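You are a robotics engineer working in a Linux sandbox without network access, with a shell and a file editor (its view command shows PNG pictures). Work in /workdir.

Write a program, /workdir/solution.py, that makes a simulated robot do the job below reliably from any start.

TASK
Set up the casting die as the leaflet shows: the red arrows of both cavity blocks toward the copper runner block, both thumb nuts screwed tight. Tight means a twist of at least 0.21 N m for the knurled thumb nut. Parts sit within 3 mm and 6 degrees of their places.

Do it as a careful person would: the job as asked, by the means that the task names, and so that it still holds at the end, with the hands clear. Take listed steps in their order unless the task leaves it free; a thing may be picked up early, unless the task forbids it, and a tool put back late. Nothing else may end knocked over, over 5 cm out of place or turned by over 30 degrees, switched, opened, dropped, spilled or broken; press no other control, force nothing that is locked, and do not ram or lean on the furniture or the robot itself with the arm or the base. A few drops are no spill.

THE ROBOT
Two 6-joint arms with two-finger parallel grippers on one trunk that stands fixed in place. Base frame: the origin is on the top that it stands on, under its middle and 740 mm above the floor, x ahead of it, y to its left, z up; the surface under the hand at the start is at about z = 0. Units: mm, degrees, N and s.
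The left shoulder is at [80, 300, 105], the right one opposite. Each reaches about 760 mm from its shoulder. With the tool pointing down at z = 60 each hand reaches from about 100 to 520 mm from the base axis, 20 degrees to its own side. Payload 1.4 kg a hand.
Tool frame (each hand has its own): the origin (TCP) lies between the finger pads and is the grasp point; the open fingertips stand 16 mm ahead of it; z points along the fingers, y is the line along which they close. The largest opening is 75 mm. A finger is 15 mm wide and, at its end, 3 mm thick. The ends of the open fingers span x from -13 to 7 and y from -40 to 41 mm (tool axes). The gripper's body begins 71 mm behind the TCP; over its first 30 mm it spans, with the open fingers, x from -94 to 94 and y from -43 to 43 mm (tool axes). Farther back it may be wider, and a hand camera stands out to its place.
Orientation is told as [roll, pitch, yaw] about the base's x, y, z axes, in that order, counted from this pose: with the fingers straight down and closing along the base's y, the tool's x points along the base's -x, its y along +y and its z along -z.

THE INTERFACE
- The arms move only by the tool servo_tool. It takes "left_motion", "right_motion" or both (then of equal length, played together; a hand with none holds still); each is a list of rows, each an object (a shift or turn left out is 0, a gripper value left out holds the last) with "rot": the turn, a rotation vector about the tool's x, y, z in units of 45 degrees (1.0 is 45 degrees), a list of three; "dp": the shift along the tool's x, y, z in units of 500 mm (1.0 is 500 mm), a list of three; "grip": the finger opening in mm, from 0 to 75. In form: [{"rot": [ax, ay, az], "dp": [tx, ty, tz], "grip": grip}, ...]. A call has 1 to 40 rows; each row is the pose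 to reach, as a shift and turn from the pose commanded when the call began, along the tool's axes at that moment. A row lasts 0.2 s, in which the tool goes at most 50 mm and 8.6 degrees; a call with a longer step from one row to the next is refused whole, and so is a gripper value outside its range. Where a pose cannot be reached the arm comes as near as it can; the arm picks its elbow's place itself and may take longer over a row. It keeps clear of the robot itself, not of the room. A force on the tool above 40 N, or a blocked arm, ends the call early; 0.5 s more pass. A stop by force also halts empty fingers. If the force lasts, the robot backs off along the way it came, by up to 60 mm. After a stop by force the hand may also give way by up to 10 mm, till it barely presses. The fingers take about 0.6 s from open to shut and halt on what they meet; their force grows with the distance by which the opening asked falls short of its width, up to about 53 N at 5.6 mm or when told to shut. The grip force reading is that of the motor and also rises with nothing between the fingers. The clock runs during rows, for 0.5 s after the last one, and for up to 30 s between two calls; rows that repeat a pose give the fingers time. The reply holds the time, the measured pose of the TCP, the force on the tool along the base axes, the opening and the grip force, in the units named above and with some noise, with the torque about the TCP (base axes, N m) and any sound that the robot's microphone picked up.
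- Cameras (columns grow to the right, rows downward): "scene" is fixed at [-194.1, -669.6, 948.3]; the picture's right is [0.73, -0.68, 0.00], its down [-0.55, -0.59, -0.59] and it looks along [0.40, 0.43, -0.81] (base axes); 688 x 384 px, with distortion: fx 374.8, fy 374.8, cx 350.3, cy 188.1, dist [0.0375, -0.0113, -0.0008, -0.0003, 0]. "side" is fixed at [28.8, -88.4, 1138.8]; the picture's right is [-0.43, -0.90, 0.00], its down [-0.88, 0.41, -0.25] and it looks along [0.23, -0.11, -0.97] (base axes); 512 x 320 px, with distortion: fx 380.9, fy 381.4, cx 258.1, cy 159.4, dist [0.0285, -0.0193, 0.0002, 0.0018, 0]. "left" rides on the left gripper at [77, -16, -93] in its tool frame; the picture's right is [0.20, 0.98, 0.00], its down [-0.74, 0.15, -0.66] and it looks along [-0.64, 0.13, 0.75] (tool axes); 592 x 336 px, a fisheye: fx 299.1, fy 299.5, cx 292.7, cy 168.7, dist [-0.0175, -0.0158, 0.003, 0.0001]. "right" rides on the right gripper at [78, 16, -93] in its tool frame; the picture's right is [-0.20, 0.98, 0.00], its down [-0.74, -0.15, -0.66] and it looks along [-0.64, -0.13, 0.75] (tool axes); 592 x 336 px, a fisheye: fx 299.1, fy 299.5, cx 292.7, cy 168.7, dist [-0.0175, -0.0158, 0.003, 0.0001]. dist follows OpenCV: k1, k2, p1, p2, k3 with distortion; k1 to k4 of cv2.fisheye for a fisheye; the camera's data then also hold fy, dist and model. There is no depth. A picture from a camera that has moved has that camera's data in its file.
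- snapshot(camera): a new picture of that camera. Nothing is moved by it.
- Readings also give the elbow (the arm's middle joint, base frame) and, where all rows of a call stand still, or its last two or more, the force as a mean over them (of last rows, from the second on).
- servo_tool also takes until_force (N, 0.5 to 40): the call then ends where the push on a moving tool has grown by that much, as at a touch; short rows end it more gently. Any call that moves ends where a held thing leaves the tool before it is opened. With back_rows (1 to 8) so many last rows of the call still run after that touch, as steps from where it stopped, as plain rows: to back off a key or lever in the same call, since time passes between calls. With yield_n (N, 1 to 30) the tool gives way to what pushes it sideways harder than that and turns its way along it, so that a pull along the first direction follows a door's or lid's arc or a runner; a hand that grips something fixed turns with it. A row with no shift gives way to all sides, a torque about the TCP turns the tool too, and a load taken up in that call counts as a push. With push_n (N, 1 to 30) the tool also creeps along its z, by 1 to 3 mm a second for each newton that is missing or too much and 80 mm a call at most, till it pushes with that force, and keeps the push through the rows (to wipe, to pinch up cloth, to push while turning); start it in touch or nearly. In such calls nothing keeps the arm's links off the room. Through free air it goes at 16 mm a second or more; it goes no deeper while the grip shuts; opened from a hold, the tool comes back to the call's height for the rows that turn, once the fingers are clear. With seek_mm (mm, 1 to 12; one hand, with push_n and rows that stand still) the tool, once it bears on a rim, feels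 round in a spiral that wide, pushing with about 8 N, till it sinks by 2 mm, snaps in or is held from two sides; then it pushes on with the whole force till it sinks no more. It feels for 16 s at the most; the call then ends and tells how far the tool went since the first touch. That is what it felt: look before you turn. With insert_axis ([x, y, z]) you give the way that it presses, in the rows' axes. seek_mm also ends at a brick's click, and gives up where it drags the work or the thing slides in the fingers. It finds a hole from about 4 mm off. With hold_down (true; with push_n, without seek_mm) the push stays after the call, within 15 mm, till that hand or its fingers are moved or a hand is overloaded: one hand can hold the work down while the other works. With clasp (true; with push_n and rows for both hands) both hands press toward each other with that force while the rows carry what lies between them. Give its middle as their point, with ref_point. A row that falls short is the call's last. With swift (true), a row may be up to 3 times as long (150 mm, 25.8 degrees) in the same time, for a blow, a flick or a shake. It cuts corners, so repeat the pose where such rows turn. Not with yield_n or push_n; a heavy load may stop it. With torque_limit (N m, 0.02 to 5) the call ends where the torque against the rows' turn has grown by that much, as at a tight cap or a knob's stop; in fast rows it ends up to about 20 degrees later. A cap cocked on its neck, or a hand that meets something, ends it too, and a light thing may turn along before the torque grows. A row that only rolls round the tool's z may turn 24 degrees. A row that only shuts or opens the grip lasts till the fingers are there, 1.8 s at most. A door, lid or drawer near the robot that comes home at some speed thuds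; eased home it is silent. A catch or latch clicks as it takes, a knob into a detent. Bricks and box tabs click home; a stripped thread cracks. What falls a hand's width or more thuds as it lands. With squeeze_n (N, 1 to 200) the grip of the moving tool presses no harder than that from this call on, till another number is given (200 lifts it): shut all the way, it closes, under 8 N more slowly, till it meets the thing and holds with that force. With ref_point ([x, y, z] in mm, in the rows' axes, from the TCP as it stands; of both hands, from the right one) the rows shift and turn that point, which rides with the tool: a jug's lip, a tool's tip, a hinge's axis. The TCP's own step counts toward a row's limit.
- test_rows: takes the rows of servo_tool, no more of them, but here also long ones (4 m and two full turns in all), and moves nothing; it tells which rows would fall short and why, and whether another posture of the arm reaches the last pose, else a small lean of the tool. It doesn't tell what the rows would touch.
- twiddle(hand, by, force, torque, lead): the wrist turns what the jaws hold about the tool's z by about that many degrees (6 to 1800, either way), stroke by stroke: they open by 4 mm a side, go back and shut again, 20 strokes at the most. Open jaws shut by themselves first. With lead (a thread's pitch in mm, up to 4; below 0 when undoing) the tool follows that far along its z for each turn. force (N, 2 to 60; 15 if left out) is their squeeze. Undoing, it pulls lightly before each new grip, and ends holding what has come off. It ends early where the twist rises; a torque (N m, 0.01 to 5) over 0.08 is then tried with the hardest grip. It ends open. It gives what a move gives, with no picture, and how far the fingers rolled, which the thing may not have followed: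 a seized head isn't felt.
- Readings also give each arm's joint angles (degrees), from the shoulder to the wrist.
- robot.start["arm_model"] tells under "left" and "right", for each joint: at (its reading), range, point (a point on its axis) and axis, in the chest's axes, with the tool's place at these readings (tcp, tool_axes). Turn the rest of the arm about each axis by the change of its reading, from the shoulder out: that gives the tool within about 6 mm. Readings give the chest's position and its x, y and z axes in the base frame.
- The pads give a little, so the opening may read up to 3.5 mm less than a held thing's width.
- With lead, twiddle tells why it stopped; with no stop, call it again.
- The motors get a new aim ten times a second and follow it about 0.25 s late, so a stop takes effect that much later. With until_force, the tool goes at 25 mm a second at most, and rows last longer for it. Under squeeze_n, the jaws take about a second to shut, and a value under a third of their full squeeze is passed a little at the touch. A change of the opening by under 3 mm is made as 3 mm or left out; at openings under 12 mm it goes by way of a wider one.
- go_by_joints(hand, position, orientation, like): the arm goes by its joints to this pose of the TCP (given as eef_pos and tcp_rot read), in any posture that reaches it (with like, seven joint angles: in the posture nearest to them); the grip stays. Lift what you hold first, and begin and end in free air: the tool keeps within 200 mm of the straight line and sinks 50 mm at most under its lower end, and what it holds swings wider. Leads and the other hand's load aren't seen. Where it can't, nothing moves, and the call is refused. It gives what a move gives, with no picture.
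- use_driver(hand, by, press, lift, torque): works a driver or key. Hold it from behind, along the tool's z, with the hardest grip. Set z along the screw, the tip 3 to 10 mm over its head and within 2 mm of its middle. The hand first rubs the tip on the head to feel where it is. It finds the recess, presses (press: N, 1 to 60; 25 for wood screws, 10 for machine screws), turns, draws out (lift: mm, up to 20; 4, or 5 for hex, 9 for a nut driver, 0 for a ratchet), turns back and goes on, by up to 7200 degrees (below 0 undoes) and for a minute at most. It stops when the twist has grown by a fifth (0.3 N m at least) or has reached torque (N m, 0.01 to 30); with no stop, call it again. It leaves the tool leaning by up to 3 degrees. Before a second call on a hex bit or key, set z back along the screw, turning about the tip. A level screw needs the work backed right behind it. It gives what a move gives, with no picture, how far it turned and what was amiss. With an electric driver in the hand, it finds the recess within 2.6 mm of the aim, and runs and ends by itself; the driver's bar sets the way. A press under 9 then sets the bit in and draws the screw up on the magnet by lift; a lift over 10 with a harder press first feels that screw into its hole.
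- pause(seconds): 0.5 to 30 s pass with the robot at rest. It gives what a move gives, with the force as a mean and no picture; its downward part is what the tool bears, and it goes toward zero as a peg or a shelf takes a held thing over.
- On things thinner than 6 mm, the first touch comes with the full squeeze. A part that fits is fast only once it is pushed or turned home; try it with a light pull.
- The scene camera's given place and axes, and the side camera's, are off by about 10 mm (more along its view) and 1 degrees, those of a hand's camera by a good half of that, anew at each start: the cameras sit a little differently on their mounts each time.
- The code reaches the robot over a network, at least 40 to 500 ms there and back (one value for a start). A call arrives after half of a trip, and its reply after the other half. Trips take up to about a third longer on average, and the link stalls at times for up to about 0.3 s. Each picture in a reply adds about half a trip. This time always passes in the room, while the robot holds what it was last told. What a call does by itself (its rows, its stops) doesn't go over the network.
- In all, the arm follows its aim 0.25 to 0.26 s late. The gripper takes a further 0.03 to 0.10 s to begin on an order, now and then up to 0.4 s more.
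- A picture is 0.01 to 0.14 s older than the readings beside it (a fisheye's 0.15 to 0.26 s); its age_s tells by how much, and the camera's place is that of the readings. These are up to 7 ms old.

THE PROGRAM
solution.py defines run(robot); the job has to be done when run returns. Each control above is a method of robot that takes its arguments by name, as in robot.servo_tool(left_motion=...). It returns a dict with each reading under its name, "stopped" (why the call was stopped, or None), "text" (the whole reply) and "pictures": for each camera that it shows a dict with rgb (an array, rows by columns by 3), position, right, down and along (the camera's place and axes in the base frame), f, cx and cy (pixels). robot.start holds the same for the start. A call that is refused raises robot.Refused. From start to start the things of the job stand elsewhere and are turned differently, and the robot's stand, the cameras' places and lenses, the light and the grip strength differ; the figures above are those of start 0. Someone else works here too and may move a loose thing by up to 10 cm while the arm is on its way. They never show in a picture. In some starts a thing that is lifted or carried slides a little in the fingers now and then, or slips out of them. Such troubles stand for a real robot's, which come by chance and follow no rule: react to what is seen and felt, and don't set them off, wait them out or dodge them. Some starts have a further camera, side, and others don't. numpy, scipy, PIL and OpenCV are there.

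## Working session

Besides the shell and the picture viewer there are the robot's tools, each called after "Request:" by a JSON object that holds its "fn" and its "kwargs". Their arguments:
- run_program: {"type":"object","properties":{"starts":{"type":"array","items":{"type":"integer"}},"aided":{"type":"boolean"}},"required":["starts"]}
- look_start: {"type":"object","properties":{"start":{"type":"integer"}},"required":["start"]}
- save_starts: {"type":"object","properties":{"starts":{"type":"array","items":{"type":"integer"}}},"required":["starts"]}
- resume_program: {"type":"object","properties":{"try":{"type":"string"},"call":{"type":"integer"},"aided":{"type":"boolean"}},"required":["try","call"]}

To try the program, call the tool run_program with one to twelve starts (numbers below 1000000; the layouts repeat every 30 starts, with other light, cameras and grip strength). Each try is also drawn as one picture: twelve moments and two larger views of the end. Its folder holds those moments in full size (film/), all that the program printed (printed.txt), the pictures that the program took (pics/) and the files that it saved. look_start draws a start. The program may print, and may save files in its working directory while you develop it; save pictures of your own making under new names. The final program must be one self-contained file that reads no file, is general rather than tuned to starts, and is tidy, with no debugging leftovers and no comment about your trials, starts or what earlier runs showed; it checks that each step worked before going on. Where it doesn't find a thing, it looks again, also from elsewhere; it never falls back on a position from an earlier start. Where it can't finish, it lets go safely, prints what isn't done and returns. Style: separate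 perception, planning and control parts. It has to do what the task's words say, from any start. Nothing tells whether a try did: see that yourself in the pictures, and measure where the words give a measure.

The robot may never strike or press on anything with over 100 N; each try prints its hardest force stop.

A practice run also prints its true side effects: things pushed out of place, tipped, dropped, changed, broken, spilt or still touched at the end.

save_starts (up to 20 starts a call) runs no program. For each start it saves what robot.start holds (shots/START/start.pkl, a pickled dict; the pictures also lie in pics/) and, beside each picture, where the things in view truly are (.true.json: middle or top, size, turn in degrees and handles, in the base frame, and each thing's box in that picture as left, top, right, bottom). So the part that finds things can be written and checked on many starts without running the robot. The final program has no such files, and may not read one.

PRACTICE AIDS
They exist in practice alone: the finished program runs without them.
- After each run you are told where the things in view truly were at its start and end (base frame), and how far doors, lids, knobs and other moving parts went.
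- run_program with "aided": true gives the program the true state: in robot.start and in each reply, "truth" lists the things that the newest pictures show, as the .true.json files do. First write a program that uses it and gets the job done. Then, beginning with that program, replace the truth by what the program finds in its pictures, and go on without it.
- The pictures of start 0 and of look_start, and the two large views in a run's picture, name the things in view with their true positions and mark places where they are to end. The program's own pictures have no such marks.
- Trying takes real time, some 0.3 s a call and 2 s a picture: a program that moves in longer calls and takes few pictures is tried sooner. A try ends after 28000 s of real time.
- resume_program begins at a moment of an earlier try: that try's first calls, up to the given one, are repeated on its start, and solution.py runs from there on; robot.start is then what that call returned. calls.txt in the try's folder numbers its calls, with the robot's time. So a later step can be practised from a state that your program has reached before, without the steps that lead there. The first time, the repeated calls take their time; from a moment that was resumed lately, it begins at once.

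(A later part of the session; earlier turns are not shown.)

Request:
{"fn": "run_program", "kwargs": {"starts": [30,32,33,34,38,40,44,48,52,53,56,59]}}

```text
start 30: the program ran to its end; ended at 1518 s after 494 calls; force stops 0; side effects: none; picture: runs/030_start30/film.png
truly, at the start (base frame, mm): copper runner block middle [453.0, 148.0, 19.0], turned -128.0 degrees; cavity block middle [116.0, 35.0, 10.0], turned -134.0 degrees; slot core middle [176.0, -165.0, 10.0], turned 108.0 degrees; cover block middle [289.0, 75.0, 6.0], turned -130.0 degrees; thick washer middle [132.0, 109.0, 6.0], turned -5.0 degrees; cavity block middle [335.0, -363.0, 10.0], turned -98.0 degrees; slot core middle [179.0, -675.0, 10.0], turned 140.0 degrees; cover block middle [181.0, -315.0, 6.0], turned -87.0 degrees; thick washer middle [227.0, -579.0, 6.0], turned 31.0 degrees; guide pillar middle [125.0, -462.0, 35.0], turned -89.0 degrees; guide pillar middle [174.0, -462.0, 35.0], turned -89.0 degrees; clamp plate middle [435.0, -146.0, 6.0], turned -87.0 degrees; sprue bush middle [484.0, -377.0, 12.0], turned -4.0 degrees; pouring cone middle [387.0, -278.0, 18.0], turned 3.0 degrees; knurled thumb nut middle [122.0, -53.0, 7.0], turned 122.0 degrees; knurled thumb nut middle [293.0, -552.0, 7.0], turned -122.0 degrees
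truly, at the end (base frame, mm): copper runner block middle [285.0, -160.0, 29.0], turned 90.0 degrees; cavity block middle [285.0, -110.0, 26.0], turned -90.0 degrees; slot core middle [284.0, -209.0, 38.0], turned 90.0 degrees; cover block middle [285.0, -111.0, 42.0], turned -90.0 degrees; thick washer middle [285.0, -257.0, 66.0], turned 60.0 degrees; cavity block middle [285.0, -210.0, 26.0], turned 90.0 degrees; slot core middle [285.0, -110.0, 38.0], turned -90.0 degrees; cover block middle [284.0, -209.0, 42.0], turned 90.0 degrees; thick washer middle [285.0, -63.0, 66.0], turned 151.0 degrees; guide pillar middle [285.0, -280.0, 37.0], turned -90.0 degrees; guide pillar middle [285.0, -40.0, 37.0], turned 30.0 degrees; clamp plate middle [284.0, -159.0, 54.0], turned -90.0 degrees; sprue bush middle [284.0, -159.0, 60.0], turned 117.0 degrees; pouring cone middle [284.0, -159.0, 82.0], turned 33.0 degrees; knurled thumb nut middle [285.0, -63.0, 86.0], turned 93.0 degrees; knurled thumb nut middle [285.0, -257.0, 86.0], turned -17.0 degrees
Not done: thumb nut not tight, thumb nut not tight
cpu 96 calls 494

start 32: the program ran to its end; ended at 1641 s after 570 calls; force stops 0; side effects: none; picture: runs/030_start32/film.png
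truly, at the start (base frame, mm): copper runner block middle [504.0, 234.0, 19.0], turned 27.0 degrees; cavity block middle [284.0, 311.0, 10.0], turned -145.0 degrees; slot core middle [273.0, 43.0, 10.0], turned -86.0 degrees; cover block middle [94.0, -143.0, 6.0], turned -32.0 degrees; thick washer middle [227.0, 155.0, 6.0], turned 12.0 degrees; cavity block middle [322.0, -389.0, 10.0], turned -95.0 degrees; slot core middle [473.0, -343.0, 10.0], turned 92.0 degrees; cover block middle [435.0, -472.0, 6.0], turned -61.0 degrees; thick washer middle [370.0, -167.0, 6.0], turned -124.0 degrees; guide pillar middle [165.0, -594.0, 35.0], turned -64.0 degrees; guide pillar middle [210.0, -572.0, 35.0], turned -64.0 degrees; clamp plate middle [460.0, -124.0, 6.0], turned -90.0 degrees; sprue bush middle [494.0, -445.0, 12.0], turned -123.0 degrees; pouring cone middle [163.0, -428.0, 18.0], turned 131.0 degrees; knurled thumb nut middle [377.0, 128.0, 7.0], turned -141.0 degrees; knurled thumb nut middle [207.0, -213.0, 7.0], turned 171.0 degrees
truly, at the end (base frame, mm): copper runner block middle [285.0, -160.0, 29.0], turned -90.0 degrees; cavity block middle [285.0, -111.0, 26.0], turned -90.0 degrees; slot core middle [285.0, -111.0, 38.0], turned -90.0 degrees; cover block middle [285.0, -111.0, 42.0], turned 90.0 degrees; thick washer middle [227.0, 155.0, 6.0], turned 12.0 degrees; cavity block middle [285.0, -209.0, 26.0], turned 90.0 degrees; slot core middle [284.0, -209.0, 38.0], turned 90.0 degrees; cover block middle [285.0, -209.0, 42.0], turned 90.0 degrees; thick washer middle [370.0, -167.0, 6.0], turned -124.0 degrees; guide pillar middle [285.0, -280.0, 37.0], turned -60.0 degrees; guide pillar middle [285.0, -40.0, 37.0], turned 120.0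 degrees; clamp plate middle [284.0, -161.0, 54.0], turned -90.0 degrees; sprue bush middle [487.0, -455.0, 12.0], turned -117.0 degrees; pouring cone middle [163.0, -428.0, 18.0], turned 131.0 degrees; knurled thumb nut middle [377.0, 128.0, 7.0], turned -141.0 degrees; knurled thumb nut middle [207.0, -213.0, 7.0], turned 171.0 degrees
Trouble: the cavity block slipped out of the hand
  at 102
Trouble: the right arm can't reach a pose
  at 111
Trouble: the cavity block slipped out of the hand
  at 123
Trouble: the right hand doesn't get to the cover block
  at 288
Trouble: the right hand doesn't get to the cover block
  at 300
Trouble: the right hand doesn't get to the cover block
  at 342
Trouble: the right hand doesn't get to the cover block
  at 354
Trouble: the right hand doesn't get to the guide pillar
  at 395
Trouble: the right hand doesn't get to the clamp plate
  at 483
Trouble: the right hand doesn't get to the sprue bush
  at 533
Trouble: the right hand doesn't get to the sprue bush
  at 544
Trouble: the sprue bush slipped out of the hand
  at 557
Trouble: the sprue bush isn't where it was
  at 566
Trouble: a move of the right arm was refused: row 1 steps farther than a row can; nothing moved
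  at 567
Trouble: a move of the right arm was refused: row 1 steps farther than a row can; nothing moved
  at 568
Trouble: a move of the right arm was refused: row 1 steps farther than a row can; nothing moved
Stopped: a move of the right arm was refused: row 1 steps farther than a row can; nothing moved
Stopped: a move of the right arm was refused: row 1 steps farther than a row can; nothing moved
Not done: sprue bush not in place, pouring cone not in place, thick washer not in place, thick washer not in place, thumb nut not in place, thumb nut not in place, thumb nut not tight, thumb nut not tight
cpu 106 calls 570

start 33: the program ran to its end; ended at 675 s after 234 calls; force stops 0; side effects: none; picture: runs/030_start33/film.png
truly, at the start (base frame, mm): copper runner block middle [229.0, 85.0, 19.0], turned -97.0 degrees; cavity block middle [334.0, 72.0, 10.0], turned -138.0 degrees; slot core middle [530.0, 162.0, 10.0], turned -121.0 degrees; cover block middle [92.0, -125.0, 6.0], turned 41.0 degrees; thick washer middle [416.0, 24.0, 6.0], turned -97.0 degrees; cavity block middle [250.0, -441.0, 10.0], turned 172.0 degrees; slot core middle [251.0, -697.0, 10.0], turned -87.0 degrees; cover block middle [183.0, -237.0, 6.0], turned -110.0 degrees; thick washer middle [328.0, -406.0, 6.0], turned 5.0 degrees; guide pillar middle [128.0, -566.0, 35.0], turned -107.0 degrees; guide pillar middle [175.0, -581.0, 35.0], turned -107.0 degrees; clamp plate middle [464.0, -191.0, 6.0], turned -88.0 degrees; sprue bush middle [230.0, -653.0, 14.0], turned -17.0 degrees; pouring cone middle [189.0, -538.0, 19.0], turned 144.0 degrees; knurled thumb nut middle [198.0, 7.0, 7.0], turned 73.0 degrees; knurled thumb nut middle [368.0, -544.0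, 7.0], turned 139.0 degrees
truly, at the end (base frame, mm): copper runner block middle [285.0, -160.0, 29.0], turned -90.0 degrees; cavity block middle [285.0, -110.0, 26.0], turned -90.0 degrees; slot core middle [530.0, 162.0, 10.0], turned -121.0 degrees; cover block middle [92.0, -125.0, 6.0], turned 41.0 degrees; thick washer middle [416.0, 24.0, 6.0], turned -97.0 degrees; cavity block middle [285.0, -209.0, 26.0], turned 90.0 degrees; slot core middle [285.0, -209.0, 38.0], turned 90.0 degrees; cover block middle [183.0, -237.0, 6.0], turned -110.0 degrees; thick washer middle [328.0, -406.0, 6.0], turned 5.0 degrees; guide pillar middle [128.0, -566.0, 35.0], turned -107.0 degrees; guide pillar middle [175.0, -581.0, 35.0], turned -107.0 degrees; clamp plate middle [464.0, -191.0, 6.0], turned -88.0 degrees; sprue bush middle [230.0, -653.0, 14.0], turned -17.0 degrees; pouring cone middle [189.0, -538.0, 19.0], turned 144.0 degrees; knurled thumb nut middle [198.0, 7.0, 7.0], turned 73.0 degrees; knurled thumb nut middle [368.0, -544.0, 7.0], turned 139.0 degrees
Trouble: the slot core isn't where it was
  at 184
Trouble: the slot core isn't where it was
  at 193
Trouble: the slot core isn't where it was
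  at 201
Trouble: the slot core isn't where it was
  at 209
Trouble: the slot core isn't where it was
  at 217
Trouble: the slot core isn't where it was
  at 225
Trouble: the slot core isn't where it was
Stopped: the slot core isn't where it was
Not done: slot core not in place, cover block not in place, cover block not in place, guide pillar not in place, guide pillar not in place, clamp plate not in place, sprue bush not in place, pouring cone not in place, thick washer not in place, thick washer not in place, thumb nut not in place, thumb nut not in place, thumb nut not tight, thumb nut not tight
cpu 60 calls 234

start 34: the program ran to its end; ended at 3650 s after 1433 calls; force stops 0; side effects: none; picture: runs/030_start34/film.png
truly, at the start (base frame, mm): copper runner block middle [188.0, 178.0, 19.0], turned -38.0 degrees; cavity block middle [324.0, 128.0, 10.0], turned 73.0 degrees; slot core middle [190.0, -60.0, 10.0], turned 144.0 degrees; cover block middle [242.0, 32.0, 6.0], turned -173.0 degrees; thick washer middle [166.0, 41.0, 6.0], turned 162.0 degrees; cavity block middle [393.0, -682.0, 10.0], turned 142.0 degrees; slot core middle [110.0, -154.0, 10.0], turned 140.0 degrees; cover block middle [143.0, -434.0, 6.0], turned -133.0 degrees; thick washer middle [111.0, -558.0, 6.0], turned 93.0 degrees; guide pillar middle [232.0, -567.0, 35.0], turned -91.0 degrees; guide pillar middle [282.0, -567.0, 35.0], turned -91.0 degrees; clamp plate middle [436.0, -173.0, 6.0], turned -88.0 degrees; sprue bush middle [395.0, -518.0, 12.0], turned 0.0 degrees; pouring cone middle [464.0, -279.0, 30.0], turned -109.0 degrees; knurled thumb nut middle [365.0, -199.0, 7.0], turned 173.0 degrees; knurled thumb nut middle [427.0, -403.0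, 7.0], turned -70.0 degrees
truly, at the end (base frame, mm): copper runner block middle [285.0, -160.0, 29.0], turned -90.0 degrees; cavity block middle [285.0, -209.0, 26.0], turned 90.0 degrees; slot core middle [285.0, -110.0, 38.0], turned 90.0 degrees; cover block middle [285.0, -110.0, 42.0], turned -90.0 degrees; thick washer middle [166.0, 41.0, 6.0], turned 162.0 degrees; cavity block middle [285.0, -110.0, 26.0], turned -90.0 degrees; cover block middle [285.0, -209.0, 42.0], turned 91.0 degrees; thick washer middle [111.0, -558.0, 6.0], turned 93.0 degrees; guide pillar middle [285.0, -40.0, 37.0], turned 45.0 degrees; guide pillar middle [285.0, -280.0, 37.0], turned -90.0 degrees; clamp plate middle [284.0, -160.0, 54.0], turned -90.0 degrees; sprue bush middle [284.0, -160.0, 60.0], turned 120.0 degrees; pouring cone middle [308.0, -266.0, 78.0], turned -111.0 degrees; knurled thumb nut middle [365.0, -199.0, 7.0], turned 173.0 degrees; knurled thumb nut middle [427.0, -403.0, 7.0], turned -70.0 degrees; wooden pin stand middle [316.0, -568.0, 11.0], turned -91.0 degrees
Trouble: no pouring cone is found
  at 496
Trouble: no pouring cone is found
  at 652
Trouble: no pouring cone is found
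  at 808
Trouble: no pouring cone is found
  at 964
Trouble: no pouring cone is found
  at 1120
Trouble: no pouring cone is found
  at 1276
Trouble: no pouring cone is found
Stopped: no pouring cone is found
Not done: pouring cone not in place, thick washer not in place, thick washer not in place, thumb nut not in place, thumb nut not in place, thumb nut not tight, thumb nut not tight
cpu 190 calls 1433

start 38: the program ran to its end; ended at 1529 s after 517 calls; force stops 0; side effects: none; picture: runs/030_start38/film.png
truly, at the start (base frame, mm): copper runner block middle [216.0, 659.0, 19.0], turned 43.0 degrees; cavity block middle [132.0, 441.0, 10.0], turned -85.0 degrees; slot core middle [332.0, 409.0, 10.0], turned 35.0 degrees; cover block middle [395.0, 591.0, 6.0], turned -127.0 degrees; thick washer middle [181.0, 169.0, 6.0], turned 0.0 degrees; cavity block middle [207.0, -254.0, 10.0], turned 48.0 degrees; slot core middle [360.0, 42.0, 10.0], turned -143.0 degrees; cover block middle [269.0, 44.0, 6.0], turned -50.0 degrees; thick washer middle [481.0, -251.0, 6.0], turned -38.0 degrees; guide pillar middle [148.0, -69.0, 35.0], turned -115.0 degrees; guide pillar middle [193.0, -90.0, 35.0], turned -115.0 degrees; clamp plate middle [454.0, 304.0, 6.0], turned -86.0 degrees; sprue bush middle [421.0, 203.0, 12.0], turned 86.0 degrees; pouring cone middle [125.0, -4.0, 18.0], turned -128.0 degrees; knurled thumb nut middle [229.0, 443.0, 7.0], turned 143.0 degrees; knurled thumb nut middle [408.0, -108.0, 7.0], turned 111.0 degrees
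truly, at the end (base frame, mm): copper runner block middle [285.0, 240.0, 29.0], turned -90.0 degrees; cavity block middle [285.0, 290.0, 26.0], turned -90.0 degrees; slot core middle [284.0, 191.0, 38.0], turned -90.0 degrees; cover block middle [284.0, 191.0, 42.0], turned 90.0 degrees; thick washer middle [285.0, 337.0, 66.0], turned 180.0 degrees; cavity block middle [285.0, 191.0, 26.0], turned 90.0 degrees; slot core middle [285.0, 290.0, 38.0], turned -90.0 degrees; cover block middle [285.0, 289.0, 42.0], turned -90.0 degrees; thick washer middle [285.0, 143.0, 66.0], turned 15.0 degrees; guide pillar middle [285.0, 360.0, 37.0], turned 105.0 degrees; guide pillar middle [285.0, 120.0, 37.0], turned -30.0 degrees; clamp plate middle [284.0, 239.0, 54.0], turned -90.0 degrees; sprue bush middle [285.0, 240.0, 60.0], turned 170.0 degrees; pouring cone middle [285.0, 240.0, 82.0], turned -83.0 degrees; knurled thumb nut middle [285.0, 337.0, 86.0], turned 140.0 degrees; knurled thumb nut middle [285.0, 143.0, 86.0], turned -160.0 degrees
Not done: thumb nut not tight, thumb nut not tight
cpu 122 calls 517

start 40: the program ran to its end; ended at 545 s after 169 calls; force stops 0; side effects: none; picture: runs/030_start40/film.png
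truly, at the start (base frame, mm): copper runner block middle [296.0, 239.0, 19.0], turned 153.0 degrees; cavity block middle [145.0, 23.0, 10.0], turned 178.0 degrees; slot core middle [1.0, 225.0, 10.0], turned -59.0 degrees; cover block middle [349.0, 131.0, 6.0], turned 3.0 degrees; thick washer middle [215.0, 11.0, 6.0], turned -87.0 degrees; cavity block middle [369.0, -429.0, 10.0], turned 135.0 degrees; slot core middle [384.0, -300.0, 10.0], turned 82.0 degrees; cover block middle [8.0, -112.0, 6.0], turned 19.0 degrees; thick washer middle [28.0, -499.0, 6.0], turned 48.0 degrees; guide pillar middle [157.0, -630.0, 35.0], turned -76.0 degrees; guide pillar middle [206.0, -619.0, 35.0], turned -76.0 degrees; clamp plate middle [326.0, -88.0, 6.0], turned -90.0 degrees; sprue bush middle [258.0, -649.0, 12.0], turned 149.0 degrees; pouring cone middle [250.0, -441.0, 18.0], turned 82.0 degrees; knurled thumb nut middle [-63.0, -52.0, 7.0], turned 5.0 degrees; knurled thumb nut middle [310.0, -522.0, 7.0], turned -173.0 degrees
truly, at the end (base frame, mm): copper runner block middle [185.0, -160.0, 29.0], turned -90.0 degrees; cavity block middle [185.0, -209.0, 26.0], turned 90.0 degrees; slot core middle [1.0, 225.0, 10.0], turned -59.0 degrees; cover block middle [349.0, 131.0, 6.0], turned 3.0 degrees; thick washer middle [215.0, 11.0, 6.0], turned -87.0 degrees; cavity block middle [185.0, -111.0, 26.0], turned -90.0 degrees; slot core middle [186.0, -110.0, 38.0], turned 90.0 degrees; cover block middle [8.0, -112.0, 6.0], turned 19.0 degrees; thick washer middle [28.0, -499.0, 6.0], turned 48.0 degrees; guide pillar middle [157.0, -630.0, 35.0], turned -76.0 degrees; guide pillar middle [206.0, -619.0, 35.0], turned -76.0 degrees; clamp plate middle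 [326.0, -88.0, 6.0], turned -90.0 degrees; sprue bush middle [258.0, -649.0, 12.0], turned 149.0 degrees; pouring cone middle [250.0, -441.0, 18.0], turned 82.0 degrees; knurled thumb nut middle [-63.0, -52.0, 7.0], turned 5.0 degrees; knurled thumb nut middle [310.0, -522.0, 7.0], turned -173.0 degrees
Trouble: no way is found to take the slot core to its place
  at 169
Trouble: no way is found to take the slot core to its place
  at 169
Trouble: no way is found to take the slot core to its place
  at 169
Trouble: no way is found to take the slot core to its place
  at 169
Trouble: no way is found to take the slot core to its place
  at 169
Trouble: no way is found to take the slot core to its place
  at 169
Trouble: no way is found to take the slot core to its place
Stopped: no way is found to take the slot core to its place
Not done: slot core not in place, cover block not in place, cover block not in place, guide pillar not in place, guide pillar not in place, clamp plate not in place, sprue bush not in place, pouring cone not in place, thick washer not in place, thick washer not in place, thumb nut not in place, thumb nut not in place, thumb nut not tight, thumb nut not tight
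cpu 175 calls 169

start 44: the program ran to its end; ended at 696 s after 242 calls; force stops 0; side effects: none; picture: runs/030_start44/film.png
truly, at the start (base frame, mm): copper runner block middle [188.0, -126.0, 19.0], turned 148.0 degrees; cavity block middle [90.0, 90.0, 10.0], turned 117.0 degrees; slot core middle [467.0, -283.0, 10.0], turned 67.0 degrees; cover block middle [210.0, 22.0, 6.0], turned 107.0 degrees; thick washer middle [212.0, -53.0, 6.0], turned -11.0 degrees; cavity block middle [272.0, -478.0, 10.0], turned 36.0 degrees; slot core middle [430.0, -454.0, 10.0], turned -145.0 degrees; cover block middle [450.0, -747.0, 6.0], turned 165.0 degrees; thick washer middle [204.0, -474.0, 6.0], turned 179.0 degrees; guide pillar middle [245.0, -665.0, 35.0], turned -90.0 degrees; guide pillar middle [295.0, -665.0, 35.0], turned -90.0 degrees; clamp plate middle [393.0, -239.0, 6.0], turned -97.0 degrees; sprue bush middle [120.0, -566.0, 14.0], turned 11.0 degrees; pouring cone middle [268.0, -595.0, 18.0], turned -159.0 degrees; knurled thumb nut middle [343.0, 42.0, 7.0], turned 147.0 degrees; knurled thumb nut middle [111.0, -533.0, 7.0], turned 69.0 degrees
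truly, at the end (base frame, mm): copper runner block middle [285.0, -260.0, 29.0], turned 90.0 degrees; cavity block middle [285.0, -309.0, 26.0], turned 90.0 degrees; slot core middle [285.0, -309.0, 38.0], turned -90.0 degrees; cover block middle [285.0, -210.0, 42.0], turned 90.0 degrees; thick washer middle [212.0, -53.0, 6.0], turned -11.0 degrees; cavity block middle [285.0, -210.0, 26.0], turned -90.0 degrees; slot core middle [285.0, -210.0, 38.0], turned -90.0 degrees; cover block middle [450.0, -747.0, 6.0], turned 165.0 degrees; thick washer middle [204.0, -474.0, 6.0], turned 179.0 degrees; guide pillar middle [245.0, -665.0, 35.0], turned -90.0 degrees; guide pillar middle [295.0, -665.0, 35.0], turned -90.0 degrees; clamp plate middle [393.0, -239.0, 6.0], turned -97.0 degrees; sprue bush middle [120.0, -566.0, 14.0], turned 11.0 degrees; pouring cone middle [268.0, -595.0, 18.0], turned -159.0 degrees; knurled thumb nut middle [343.0, 42.0, 7.0], turned 147.0 degrees; knurled thumb nut middle [111.0, -533.0, 7.0], turned 69.0 degrees
Trouble: the copper runner block isn't where it was
  at 50
Trouble: no way is found to take the cover block to its place
  at 241
Trouble: no way is found to take the cover block to its place
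  at 241
Trouble: no way is found to take the cover block to its place
  at 241
Trouble: no way is found to take the cover block to its place
  at 241
Trouble: no way is found to take the cover block to its place
  at 241
Trouble: no way is found to take the cover block to its place
  at 241
Trouble: no way is found to take the cover block to its place
Stopped: no way is found to take the cover block to its place
Not done: cover block not in place, guide pillar not in place, guide pillar not in place, clamp plate not in place, sprue bush not in place, pouring cone not in place, thick washer not in place, thick washer not in place, thumb nut not in place, thumb nut not in place, thumb nut not tight, thumb nut not tight
cpu 126 calls 242

start 48: the program ran to its end; ended at 1574 s after 482 calls; force stops 0; side effects: none; picture: runs/030_start48/film.png
truly, at the start (base frame, mm): copper runner block middle [297.0, 79.0, 19.0], turned -29.0 degrees; cavity block middle [179.0, 167.0, 10.0], turned 140.0 degrees; slot core middle [376.0, 168.0, 10.0], turned 167.0 degrees; cover block middle [398.0, 87.0, 6.0], turned -168.0 degrees; thick washer middle [79.0, -179.0, 6.0], turned -69.0 degrees; cavity block middle [385.0, -477.0, 10.0], turned 164.0 degrees; slot core middle [40.0, -546.0, 10.0], turned 167.0 degrees; cover block middle [400.0, -759.0, 6.0], turned 51.0 degrees; thick washer middle [484.0, -657.0, 6.0], turned 146.0 degrees; guide pillar middle [209.0, -662.0, 35.0], turned -91.0 degrees; guide pillar middle [259.0, -663.0, 35.0], turned -91.0 degrees; clamp plate middle [398.0, -192.0, 6.0], turned -82.0 degrees; sprue bush middle [417.0, -292.0, 24.0], turned 7.0 degrees; pouring cone middle [271.0, -490.0, 18.0], turned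 -95.0 degrees; knurled thumb nut middle [449.0, 14.0, 7.0], turned -70.0 degrees; knurled thumb nut middle [382.0, -590.0, 7.0], turned 41.0 degrees
truly, at the end (base frame, mm): copper runner block middle [285.0, -260.0, 29.0], turned -90.0 degrees; cavity block middle [285.0, -310.0, 26.0], turned 90.0 degrees; slot core middle [285.0, -210.0, 38.0], turned 90.0 degrees; cover block middle [285.0, -211.0, 42.0], turned -90.0 degrees; thick washer middle [79.0, -179.0, 6.0], turned -69.0 degrees; cavity block middle [285.0, -210.0, 26.0], turned -90.0 degrees; slot core middle [285.0, -310.0, 38.0], turned 90.0 degrees; cover block middle [285.0, -310.0, 42.0], turned 90.0 degrees; thick washer middle [484.0, -657.0, 6.0], turned 146.0 degrees; guide pillar middle [285.0, -380.0, 37.0], turned 0.0 degrees; guide pillar middle [285.0, -140.0, 37.0], turned 59.0 degrees; clamp plate middle [284.0, -259.0, 54.0], turned 90.0 degrees; sprue bush middle [284.0, -260.0, 60.0], turned 21.0 degrees; pouring cone middle [284.0, -260.0, 82.0], turned -34.0 degrees; knurled thumb nut middle [449.0, 14.0, 7.0], turned -70.0 degrees; knurled thumb nut middle [382.0, -590.0, 7.0], turned 41.0 degrees
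Trouble: the cavity block isn't where it was
  at 102
Trouble: the slot core isn't where it was
  at 177
Trouble: the right hand doesn't get to the thick washer
  at 445
Trouble: the right hand doesn't get to the thick washer
  at 457
Trouble: the right hand doesn't get to the thick washer
  at 472
Trouble: the thick washer isn't where it was
  at 477
Trouble: a move of the right arm was refused: row 1 steps farther than a row can; nothing moved
  at 478
Trouble: a move of the right arm was refused: row 1 steps farther than a row can; nothing moved
  at 479
Trouble: a move of the right arm was refused: row 1 steps farther than a row can; nothing moved
Stopped: a move of the right arm was refused: row 1 steps farther than a row can; nothing moved
Stopped: a move of the right arm was refused: row 1 steps farther than a row can; nothing moved
Not done: thick washer not in place, thick washer not in place, thumb nut not in place, thumb nut not in place, thumb nut not tight, thumb nut not tight
cpu 206 calls 482

start 52: the program ran to its end; ended at 2009 s after 636 calls; force stops 0; side effects: none; picture: runs/030_start52/film.png
truly, at the start (base frame, mm): copper runner block middle [408.0, 357.0, 19.0], turned 37.0 degrees; cavity block middle [408.0, 510.0, 10.0], turned -82.0 degrees; slot core middle [309.0, 471.0, 10.0], turned -12.0 degrees; cover block middle [106.0, 92.0, 6.0], turned -17.0 degrees; thick washer middle [228.0, 414.0, 6.0], turned -133.0 degrees; cavity block middle [458.0, -131.0, 10.0], turned -40.0 degrees; slot core middle [540.0, -165.0, 10.0], turned -166.0 degrees; cover block middle [203.0, -75.0, 6.0], turned 72.0 degrees; thick washer middle [325.0, -356.0, 6.0], turned 63.0 degrees; guide pillar middle [253.0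, -281.0, 35.0], turned -84.0 degrees; guide pillar middle [302.0, -276.0, 35.0], turned -84.0 degrees; clamp plate middle [435.0, 146.0, 6.0], turned -92.0 degrees; sprue bush middle [165.0, -211.0, 12.0], turned 69.0 degrees; pouring cone middle [336.0, -178.0, 18.0], turned 48.0 degrees; knurled thumb nut middle [530.0, 470.0, 7.0], turned -166.0 degrees; knurled thumb nut middle [361.0, -45.0, 7.0], turned 43.0 degrees
truly, at the end (base frame, mm): copper runner block middle [285.0, 140.0, 29.0], turned 90.0 degrees; cavity block middle [285.0, 189.0, 26.0], turned -90.0 degrees; slot core middle [285.0, 189.0, 38.0], turned -90.0 degrees; cover block middle [284.0, 90.0, 42.0], turned -90.0 degrees; thick washer middle [285.0, 236.0, 66.0], turned 131.0 degrees; cavity block middle [285.0, 91.0, 26.0], turned 90.0 degrees; slot core middle [284.0, 91.0, 38.0], turned -90.0 degrees; cover block middle [285.0, 189.0, 42.0], turned 90.0 degrees; guide pillar middle [285.0, 260.0, 37.0], turned -106.0 degrees; clamp plate middle [284.0, 139.0, 54.0], turned -90.0 degrees; sprue bush middle [283.0, 138.0, 60.0], turned -169.0 degrees; pouring cone middle [288.0, 140.0, 84.0], turned 23.0 degrees; knurled thumb nut middle [285.0, 237.0, 86.0], turned 0.0 degrees; wooden pin stand middle [337.0, -273.0, 11.0], turned -84.0 degrees; die bolster middle [285.0, 140.0, 45.0], turned -90.0 degrees; safety goggles middle [610.0, -460.0, 37.0], turned -105.0 degrees
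Trouble: the thumb nut slipped out of the hand
  at 472
Trouble: the thumb nut isn't where it was
  at 485
Trouble: the thumb nut isn't where it was
  at 498
Trouble: the thumb nut isn't where it was
  at 511
Trouble: the thumb nut isn't where it was
  at 524
Trouble: the thumb nut isn't where it was
  at 537
Not done: thumb nut not tight, thumb nut not tight
cpu 137 calls 636

start 53: the program ran to its end; ended at 493 s after 173 calls; force stops 0; side effects: none; picture: runs/030_start53/film.png
truly, at the start (base frame, mm): copper runner block middle [355.0, 391.0, 19.0], turned 2.0 degrees; cavity block middle [209.0, 206.0, 10.0], turned -115.0 degrees; slot core middle [-18.0, 93.0, 10.0], turned 107.0 degrees; cover block middle [339.0, 273.0, 6.0], turned 64.0 degrees; thick washer middle [129.0, 265.0, 6.0], turned 17.0 degrees; cavity block middle [121.0, -60.0, 10.0], turned 146.0 degrees; slot core middle [367.0, -239.0, 10.0], turned 136.0 degrees; cover block middle [-34.0, -363.0, 6.0], turned 97.0 degrees; thick washer middle [524.0, -247.0, 6.0], turned 25.0 degrees; guide pillar middle [250.0, -428.0, 35.0], turned -94.0 degrees; guide pillar middle [300.0, -431.0, 35.0], turned -94.0 degrees; clamp plate middle [366.0, -3.0, 6.0], turned -102.0 degrees; sprue bush middle [146.0, -224.0, 12.0], turned 11.0 degrees; pouring cone middle [345.0, -332.0, 18.0], turned -85.0 degrees; knurled thumb nut middle [157.0, 73.0, 7.0], turned -91.0 degrees; knurled thumb nut middle [90.0, -143.0, 7.0], turned 160.0 degrees
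truly, at the end (base frame, mm): copper runner block middle [235.0, -10.0, 29.0], turned -90.0 degrees; cavity block middle [235.0, 39.0, 26.0], turned -90.0 degrees; slot core middle [-18.0, 93.0, 10.0], turned 107.0 degrees; cover block middle [339.0, 273.0, 6.0], turned 64.0 degrees; thick washer middle [129.0, 265.0, 6.0], turned 17.0 degrees; cavity block middle [235.0, -59.0, 26.0], turned 90.0 degrees; slot core middle [234.0, -59.0, 38.0], turned -90.0 degrees; cover block middle [-34.0, -363.0, 6.0], turned 97.0 degrees; thick washer middle [524.0, -247.0, 6.0], turned 25.0 degrees; guide pillar middle [250.0, -428.0, 35.0], turned -94.0 degrees; guide pillar middle [300.0, -431.0, 35.0], turned -94.0 degrees; clamp plate middle [366.0, -3.0, 6.0], turned -102.0 degrees; sprue bush middle [146.0, -224.0, 12.0], turned 11.0 degrees; pouring cone middle [345.0, -332.0, 18.0], turned -85.0 degrees; knurled thumb nut middle [157.0, 73.0, 7.0], turned -91.0 degrees; knurled thumb nut middle [90.0, -143.0, 7.0], turned 160.0 degrees
Trouble: no way is found to take the slot core to its place
  at 173
Trouble: no way is found to take the slot core to its place
  at 173
Trouble: no way is found to take the slot core to its place
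  at 173
Trouble: no way is found to take the slot core to its place
  at 173
Trouble: no way is found to take the slot core to its place
  at 173
Trouble: no way is found to take the slot core to its place
  at 173
Trouble: no way is found to take the slot core to its place
Stopped: no way is found to take the slot core to its place
Not done: slot core not in place, cover block not in place, cover block not in place, guide pillar not in place, guide pillar not in place, clamp plate not in place, sprue bush not in place, pouring cone not in place, thick washer not in place, thick washer not in place, thumb nut not in place, thumb nut not in place, thumb nut not tight, thumb nut not tight
cpu 172 calls 173

start 56: the program ran to its end; ended at 1729 s after 511 calls; force stops 0; side effects: none; picture: runs/030_start56/film.png
truly, at the start (base frame, mm): copper runner block middle [406.0, 249.0, 19.0], turned 58.0 degrees; cavity block middle [46.0, 126.0, 10.0], turned -143.0 degrees; slot core middle [512.0, 320.0, 10.0], turned 121.0 degrees; cover block middle [258.0, 159.0, 6.0], turned 117.0 degrees; thick washer middle [260.0, 319.0, 6.0], turned -3.0 degrees; cavity block middle [238.0, -244.0, 10.0], turned 15.0 degrees; slot core middle [342.0, -314.0, 10.0], turned -176.0 degrees; cover block middle [116.0, -47.0, 6.0], turned 146.0 degrees; thick washer middle [380.0, -520.0, 6.0], turned 45.0 degrees; guide pillar middle [271.0, -458.0, 35.0], turned -90.0 degrees; guide pillar middle [321.0, -457.0, 35.0], turned -90.0 degrees; clamp plate middle [411.0, -90.0, 6.0], turned 78.0 degrees; sprue bush middle [233.0, -547.0, 12.0], turned 80.0 degrees; pouring cone middle [323.0, -378.0, 18.0], turned -38.0 degrees; knurled thumb nut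 middle [145.0, 92.0, 7.0], turned -55.0 degrees; knurled thumb nut middle [160.0, -141.0, 7.0], turned 67.0 degrees
truly, at the end (base frame, mm): copper runner block middle [285.0, -60.0, 29.0], turned 90.0 degrees; cavity block middle [285.0, -11.0, 26.0], turned -90.0 degrees; slot core middle [285.0, -11.0, 38.0], turned -90.0 degrees; cover block middle [285.0, -11.0, 42.0], turned 90.0 degrees; thick washer middle [285.0, 37.0, 66.0], turned -91.0 degrees; cavity block middle [285.0, -109.0, 26.0], turned 90.0 degrees; cover block middle [284.0, -110.0, 42.0], turned 90.0 degrees; thick washer middle [285.0, -157.0, 66.0], turned -165.0 degrees; guide pillar middle [285.0, 60.0, 37.0], turned 31.0 degrees; guide pillar middle [285.0, -180.0, 37.0], turned -135.0 degrees; clamp plate middle [284.0, -60.0, 54.0], turned 90.0 degrees; sprue bush middle [284.0, -60.0, 60.0], turned 126.0 degrees; pouring cone middle [284.0, -60.0, 82.0], turned 83.0 degrees; knurled thumb nut middle [285.0, 37.0, 86.0], turned 50.0 degrees; knurled thumb nut middle [285.0, -157.0, 86.0], turned 40.0 degrees; wooden pin stand middle [356.0, -457.0, 11.0], turned -90.0 degrees
Not done: thumb nut not tight, thumb nut not tight
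cpu 98 calls 511

start 59: the program ran to its end; ended at 4091 s after 1481 calls; force stops 0; side effects: none; picture: runs/030_start59/film.png
truly, at the start (base frame, mm): copper runner block middle [263.0, 404.0, 19.0], turned -119.0 degrees; cavity block middle [179.0, 219.0, 10.0], turned -88.0 degrees; slot core middle [434.0, 390.0, 10.0], turned -55.0 degrees; cover block middle [392.0, 539.0, 6.0], turned -20.0 degrees; thick washer middle [370.0, 392.0, 6.0], turned -104.0 degrees; cavity block middle [112.0, 72.0, 10.0], turned -40.0 degrees; slot core middle [114.0, -160.0, 10.0], turned 13.0 degrees; cover block middle [395.0, -52.0, 6.0], turned 157.0 degrees; thick washer middle [134.0, -6.0, 6.0], turned -48.0 degrees; guide pillar middle [271.0, -325.0, 35.0], turned -68.0 degrees; guide pillar middle [318.0, -307.0, 35.0], turned -68.0 degrees; clamp plate middle [403.0, 190.0, 6.0], turned 84.0 degrees; sprue bush middle [372.0, -193.0, 12.0], turned 96.0 degrees; pouring cone middle [408.0, 128.0, 30.0], turned 145.0 degrees; knurled thumb nut middle [278.0, 525.0, 7.0], turned -145.0 degrees; knurled thumb nut middle [485.0, -172.0, 7.0], turned 78.0 degrees
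truly, at the end (base frame, mm): copper runner block middle [285.0, 140.0, 29.0], turned -90.0 degrees; cavity block middle [285.0, 91.0, 26.0], turned 90.0 degrees; cover block middle [285.0, 190.0, 42.0], turned -90.0 degrees; thick washer middle [370.0, 392.0, 6.0], turned -104.0 degrees; cavity block middle [285.0, 189.0, 26.0], turned -90.0 degrees; slot core middle [285.0, 190.0, 38.0], turned -90.0 degrees; cover block middle [285.0, 90.0, 42.0], turned -90.0 degrees; thick washer middle [134.0, -6.0, 6.0], turned -48.0 degrees; guide pillar middle [285.0, 260.0, 37.0], turned -104.0 degrees; guide pillar middle [285.0, 20.0, 37.0], turned 15.0 degrees; clamp plate middle [284.0, 139.0, 54.0], turned 90.0 degrees; sprue bush middle [284.0, 139.0, 60.0], turned 171.0 degrees; pouring cone middle [295.0, 78.0, 78.0], turned 150.0 degrees; knurled thumb nut middle [278.0, 525.0, 7.0], turned -145.0 degrees; knurled thumb nut middle [485.0, -172.0, 7.0], turned 78.0 degrees; wooden pin stand middle [351.0, -294.0, 11.0], turned -68.0 degrees
Trouble: the right arm can't reach a pose
  at 295
Trouble: the right arm can't reach a pose
  at 297
Trouble: no pouring cone is found
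  at 544
Trouble: no pouring cone is found
  at 700
Trouble: no pouring cone is found
  at 856
Trouble: no pouring cone is found
  at 1012
Trouble: no pouring cone is found
  at 1168
Trouble: no pouring cone is found
  at 1324
Trouble: no pouring cone is found
Stopped: no pouring cone is found
Not done: pouring cone not in place, thick washer not in place, thick washer not in place, thumb nut not in place, thumb nut not in place, thumb nut not tight, thumb nut not tight
cpu 221 calls 1481
```

```bash
cd /workdir; awk '$1>=276 && $1<=345' runs/030_start32/trace.txt | grep -v attempt | grep -v stage| cut -c1-125 | head -30; echo; awk '$1>=520' runs/030_start32/trace.txt | grep -v attempt | cut -c1-125 | head -32
```

```text
  276 look 8 / 8 0.75/0.84  [0.0 0.0 0.0 -0.0 -0.0 0.0] gap 46.7 w 0.0
277 TAKE cover block right pitch 0 cost 8.8 4.1 seat [100.2 -143.0 0.0]
  280 look 2 / 2 0.68/1.00   gap 69.7 w 0.0
  282 look 1 / 1 0.66/1.00   gap 69.7 w 0.0
  283 SHORT row 2: the arm would meet the robot's body; short by 6.0 mm and 3.0 degrees
  284 look 1 / 1 0.66/1.00   gap 69.7 w 0.0
  285 SHORT row 2: the arm would meet the robot's body; short by 6.0 mm and 3.0 degrees
  286 look 1 / 1 0.69/1.00   gap 69.7 w 0.0
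  287 SHORT row 2: the arm would meet the robot's body; short by 6.0 mm and 3.0 degrees
  288 look 1 / 1 0.69/1.00   gap 69.7 w 0.0
288 TROUBLE the right hand doesn't get to the cover block
289 TAKE cover block right pitch 10 cost 9.4 4.3 seat [450.0 -461.8 -0.0]
  292 look 3 / 3 0.73/1.00   gap 69.7 w 0.0
  294 look 3 / 3 0.75/1.00   gap 69.7 w 0.0
  296 look 3 / 3 0.74/1.00   gap 69.7 w 0.0
  298 look 3 / 3 0.74/1.00   gap 69.7 w 0.0
  300 look 3 / 3 0.71/1.00   gap 69.7 w 0.0
300 TROUBLE the right hand doesn't get to the cover block
302 TAKE cover block right pitch 0 cost 9.6 4.1 seat [100.9 -142.7 0.0]
  304 look 3 / 3 0.72/1.00   gap 69.7 w 0.0
  306 look 3 / 3 0.70/1.00   gap 69.7 w 0.0
  307 SHORT row 6: the arm would meet the robot's body; short by 3.0 mm and 2.0 degrees
  308 look 3 / 3 0.69/1.00   gap 69.7 w 0.0
  309 SHORT row 2: the arm would meet the robot's body; short by 5.0 mm and 3.0 degrees
  310 look 3 / 3 0.69/1.00   gap 69.7 w 0.0
  311 SHORT row 2: the arm would meet the robot's body; short by 5.0 mm and 3.0 degrees
  312 look 3 / 3 0.69/1.00   gap 69.7 w 0.0
  316 look 5 / 5 0.75/0.83 0.49/0.16  [4.6 5.2 37.0 0.4 -1.3 -0.5] gap 49.4 w 2.6
  320 look 5 / 5 0.65/0.83 0.58/0.18  [-2.5 5.1 20.4 -0.1 -3.9 -0.3] gap 49.4 w -0.6
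  322 look 5 / 5 0.65/0.83 0.64/0.19  [-4.0 3.7 18.9 -0.1 -4.3 -0.3] gap 49.4 w -0.8

  523 look 3 / 3 0.77/0.58  [-0.4 1.0 -0.1 -0.0 -0.1 0.1] gap 61.8 w 0.0
523 TAKE sprue bush right pitch 10 cost 10.4 6.2 seat [508.5 -433.2 -0.0]
  525 look 1 / 1 0.59/1.00   gap 47.8 w 0.0
  527 look 1 / 1 0.68/1.00   gap 47.8 w 0.0
  529 look 1 / 1 0.71/1.00   gap 47.8 w 0.0
  531 look 1 / 1 0.68/1.00   gap 47.8 w 0.0
  533 look 1 / 1 0.71/1.00   gap 47.8 w 0.0
533 TROUBLE the right hand doesn't get to the sprue bush
534 TAKE sprue bush right pitch 20 cost 10.5 6.9 seat [509.2 -432.8 -0.0]
  536 look 1 / 1 0.66/1.00   gap 47.8 w 0.0
  538 look 1 / 1 0.68/1.00   gap 47.8 w 0.0
  540 look 1 / 1 0.69/1.00   gap 47.8 w 0.0
  542 look 1 / 1 0.68/1.00   gap 47.8 w 0.0
  544 look 1 / 1 0.66/1.00   gap 47.8 w 0.0
544 TROUBLE the right hand doesn't get to the sprue bush
545 TAKE sprue bush right pitch 20 cost 10.6 6.1 seat [508.8 -433.8 -0.1]
  547 look 2 / 2 0.55/1.00   gap 47.8 w 0.0
  549 look 2 / 2 0.63/1.00   gap 47.8 w 0.0
  551 look 1 / 1 0.68/1.00   gap 47.8 w 0.0
  553 look 1 / 1 0.68/1.00   gap 47.8 w 0.0
  555 look 1 / 1 0.65/1.00   gap 47.8 w 0.0
  557 STOPPED stopped in row 13 (right hand): the held thing left the tool; the commanded pose is now the measured one
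557 TROUBLE the sprue bush slipped out of the hand
  560 look 0 / 0    gap 74.8 w 0.0
  562 look 0 / 0    gap 74.8 w 0.0
  564 look 0 / 0    gap 74.8 w 0.0
564 TAKE sprue bush right pitch 20 cost 10.5 6.1 seat [506.7 -434.3 -0.0]
  566 look 0 / 1 0.35/1.00 MISS  gap 47.8 w 0.0
566 TROUBLE the sprue bush isn't where it was
567 TROUBLE a move of the right arm was refused: row 1 steps farther than a row can; nothing moved
568 TROUBLE a move of the right arm was refused: row 1 steps farther than a row can; nothing moved
```

```bash
cd /workdir && awk '$1>=428 && $1<=480' runs/030_start48/trace.txt | grep -v -E 'attempt|stage|look' | cut -c1-135 | head -40
```

```text
435 TAKE thick washer right pitch 30 cost 9.7 5.6 seat [82.8 -179.3 0.0]
  436 SHORT row 17: the arm would meet the robot's body; short by 8.0 mm and 2.0 degrees
445 TROUBLE the right hand doesn't get to the thick washer
447 TAKE thick washer right pitch 20 cost 11.1 5.5 seat [83.4 -179.3 0.0]
  448 SHORT row 2: the arm would meet the robot's body; short by 5.0 mm and 5.0 degrees
  450 SHORT row 4: the arm would meet the robot's body; short by 4.0 mm and 2.0 degrees
  452 SHORT row 2: the arm would meet the robot's body; short by 6.0 mm and 3.0 degrees
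457 TROUBLE the right hand doesn't get to the thick washer
  459 hamper right inf [85.6 -21.1 146.0 57.8 88.4 -34.4]
  460 hamper right 4.0 [80.9 4.2 132.2 66.4 91.0 -8.9]
  462 hamper right inf [90.6 -10.3 141.0 60.8 93.1 -29.1]
462 TAKE thick washer right pitch 20 cost 13.3 5.6 seat [83.3 -179.4 -0.0]
  463 SHORT row 1: the arm would meet the robot's body; short by 5.0 mm and 1.0 degrees
  465 SHORT row 2: the arm would meet the robot's body; short by 6.0 mm and 3.0 degrees
  467 SHORT row 2: the arm would meet the robot's body; short by 8.0 mm and 4.0 degrees
  469 SHORT row 2: the arm would meet the robot's body; short by 8.0 mm and 5.0 degrees
  471 SHORT row 2: the arm would meet the robot's body; short by 8.0 mm and 5.0 degrees
472 TROUBLE the right hand doesn't get to the thick washer
  474 hamper right inf [66.8 14.7 126.7 71.8 84.4 5.2]
474 TAKE thick washer right pitch 37 cost 13.7 7.7 seat [497.8 -646.8 0.0]
477 TROUBLE the thick washer isn't where it was
478 TROUBLE a move of the right arm was refused: row 1 steps farther than a row can; nothing moved
478 TAKE thick washer right pitch 30 cost 13.9 7.7 seat [82.7 -180.0 -0.0]
479 TROUBLE a move of the right arm was refused: row 1 steps farther than a row can; nothing moved
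480 TAKE thick washer right pitch 0 cost 15.0 4.9 seat [82.7 -180.0 -0.0]
```

```bash
cd /workdir && ls && wc -l src/* dev/*.py | tail -80 && cat build.py
```

```text
__pycache__
build.py
bundle0.py
dev
ed.py
geo0.py
kin0.py
lib0.py
lib1.py
pics
res.sh
runs
shots
sol.py
solution.py
src
start0
t1.py
t10.py
t11.py
t12.py
t13.py
t14.py
t15.py
t16.py
t17.py
t18.py
t19.py
t2.py
t20.py
t21.py
t22.py
t23.py
t24.py
t25.py
t26.py
t27.py
t28.py
t29.py
t3.py
t30.py
t31.py
t32.py
t33.py
t34.py
t35.py
t36.py
t4.py
t5.py
t6.py
t7.py
t8.py
t9.py
t_list.py
tl.py
tools_montage.py
v
vis0.py
    30 src/00_head.py
    86 src/10_geometry.py
    90 src/20_chain.py
   250 src/22_shapes.py
    54 src/24_kinds.py
    88 src/26_die.py
    97 src/30_picture.py
   123 src/32_match.py
   218 src/34_world.py
    71 src/36_finder.py
   190 src/38_eyes.py
    62 src/39_bench.py
    95 src/50_space.py
   227 src/52_planner.py
   142 src/60_arm.py
   158 src/62_hand.py
    87 src/64_fitting.py
   132 src/66_screwing.py
   103 src/68_scout.py
   152 src/70_job.py
     1 dev/ck.py
    57 dev/dbg.py
     4 dev/noscrew.py
    45 dev/rec.py
    42 dev/replay.py
    10 dev/survey.py
    12 dev/util.py
    17 dev/x1.py
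    16 dev/x2.py
    16 dev/x3.py
    15 dev/x4.py
    12 dev/x4r.py
    14 dev/x5.py
    25 dev/x6.py
  2741 total
import glob,sys
def build(out,extra=(),skip=()):
    parts=[open(f).read().strip('\n') for f in sorted(glob.glob('/workdir/src/*.py')) if not any(s in f for s in skip)]
    parts+=[open(f).read() for f in extra]
    open(out,'w').write('\n\n\n'.join(parts)+'\n')
if __name__=='__main__':
    build('/workdir/sol.py')
    if len(sys.argv)>1: build('/workdir/solution.py',[a for a in sys.argv[1:] if a!='final'])
```

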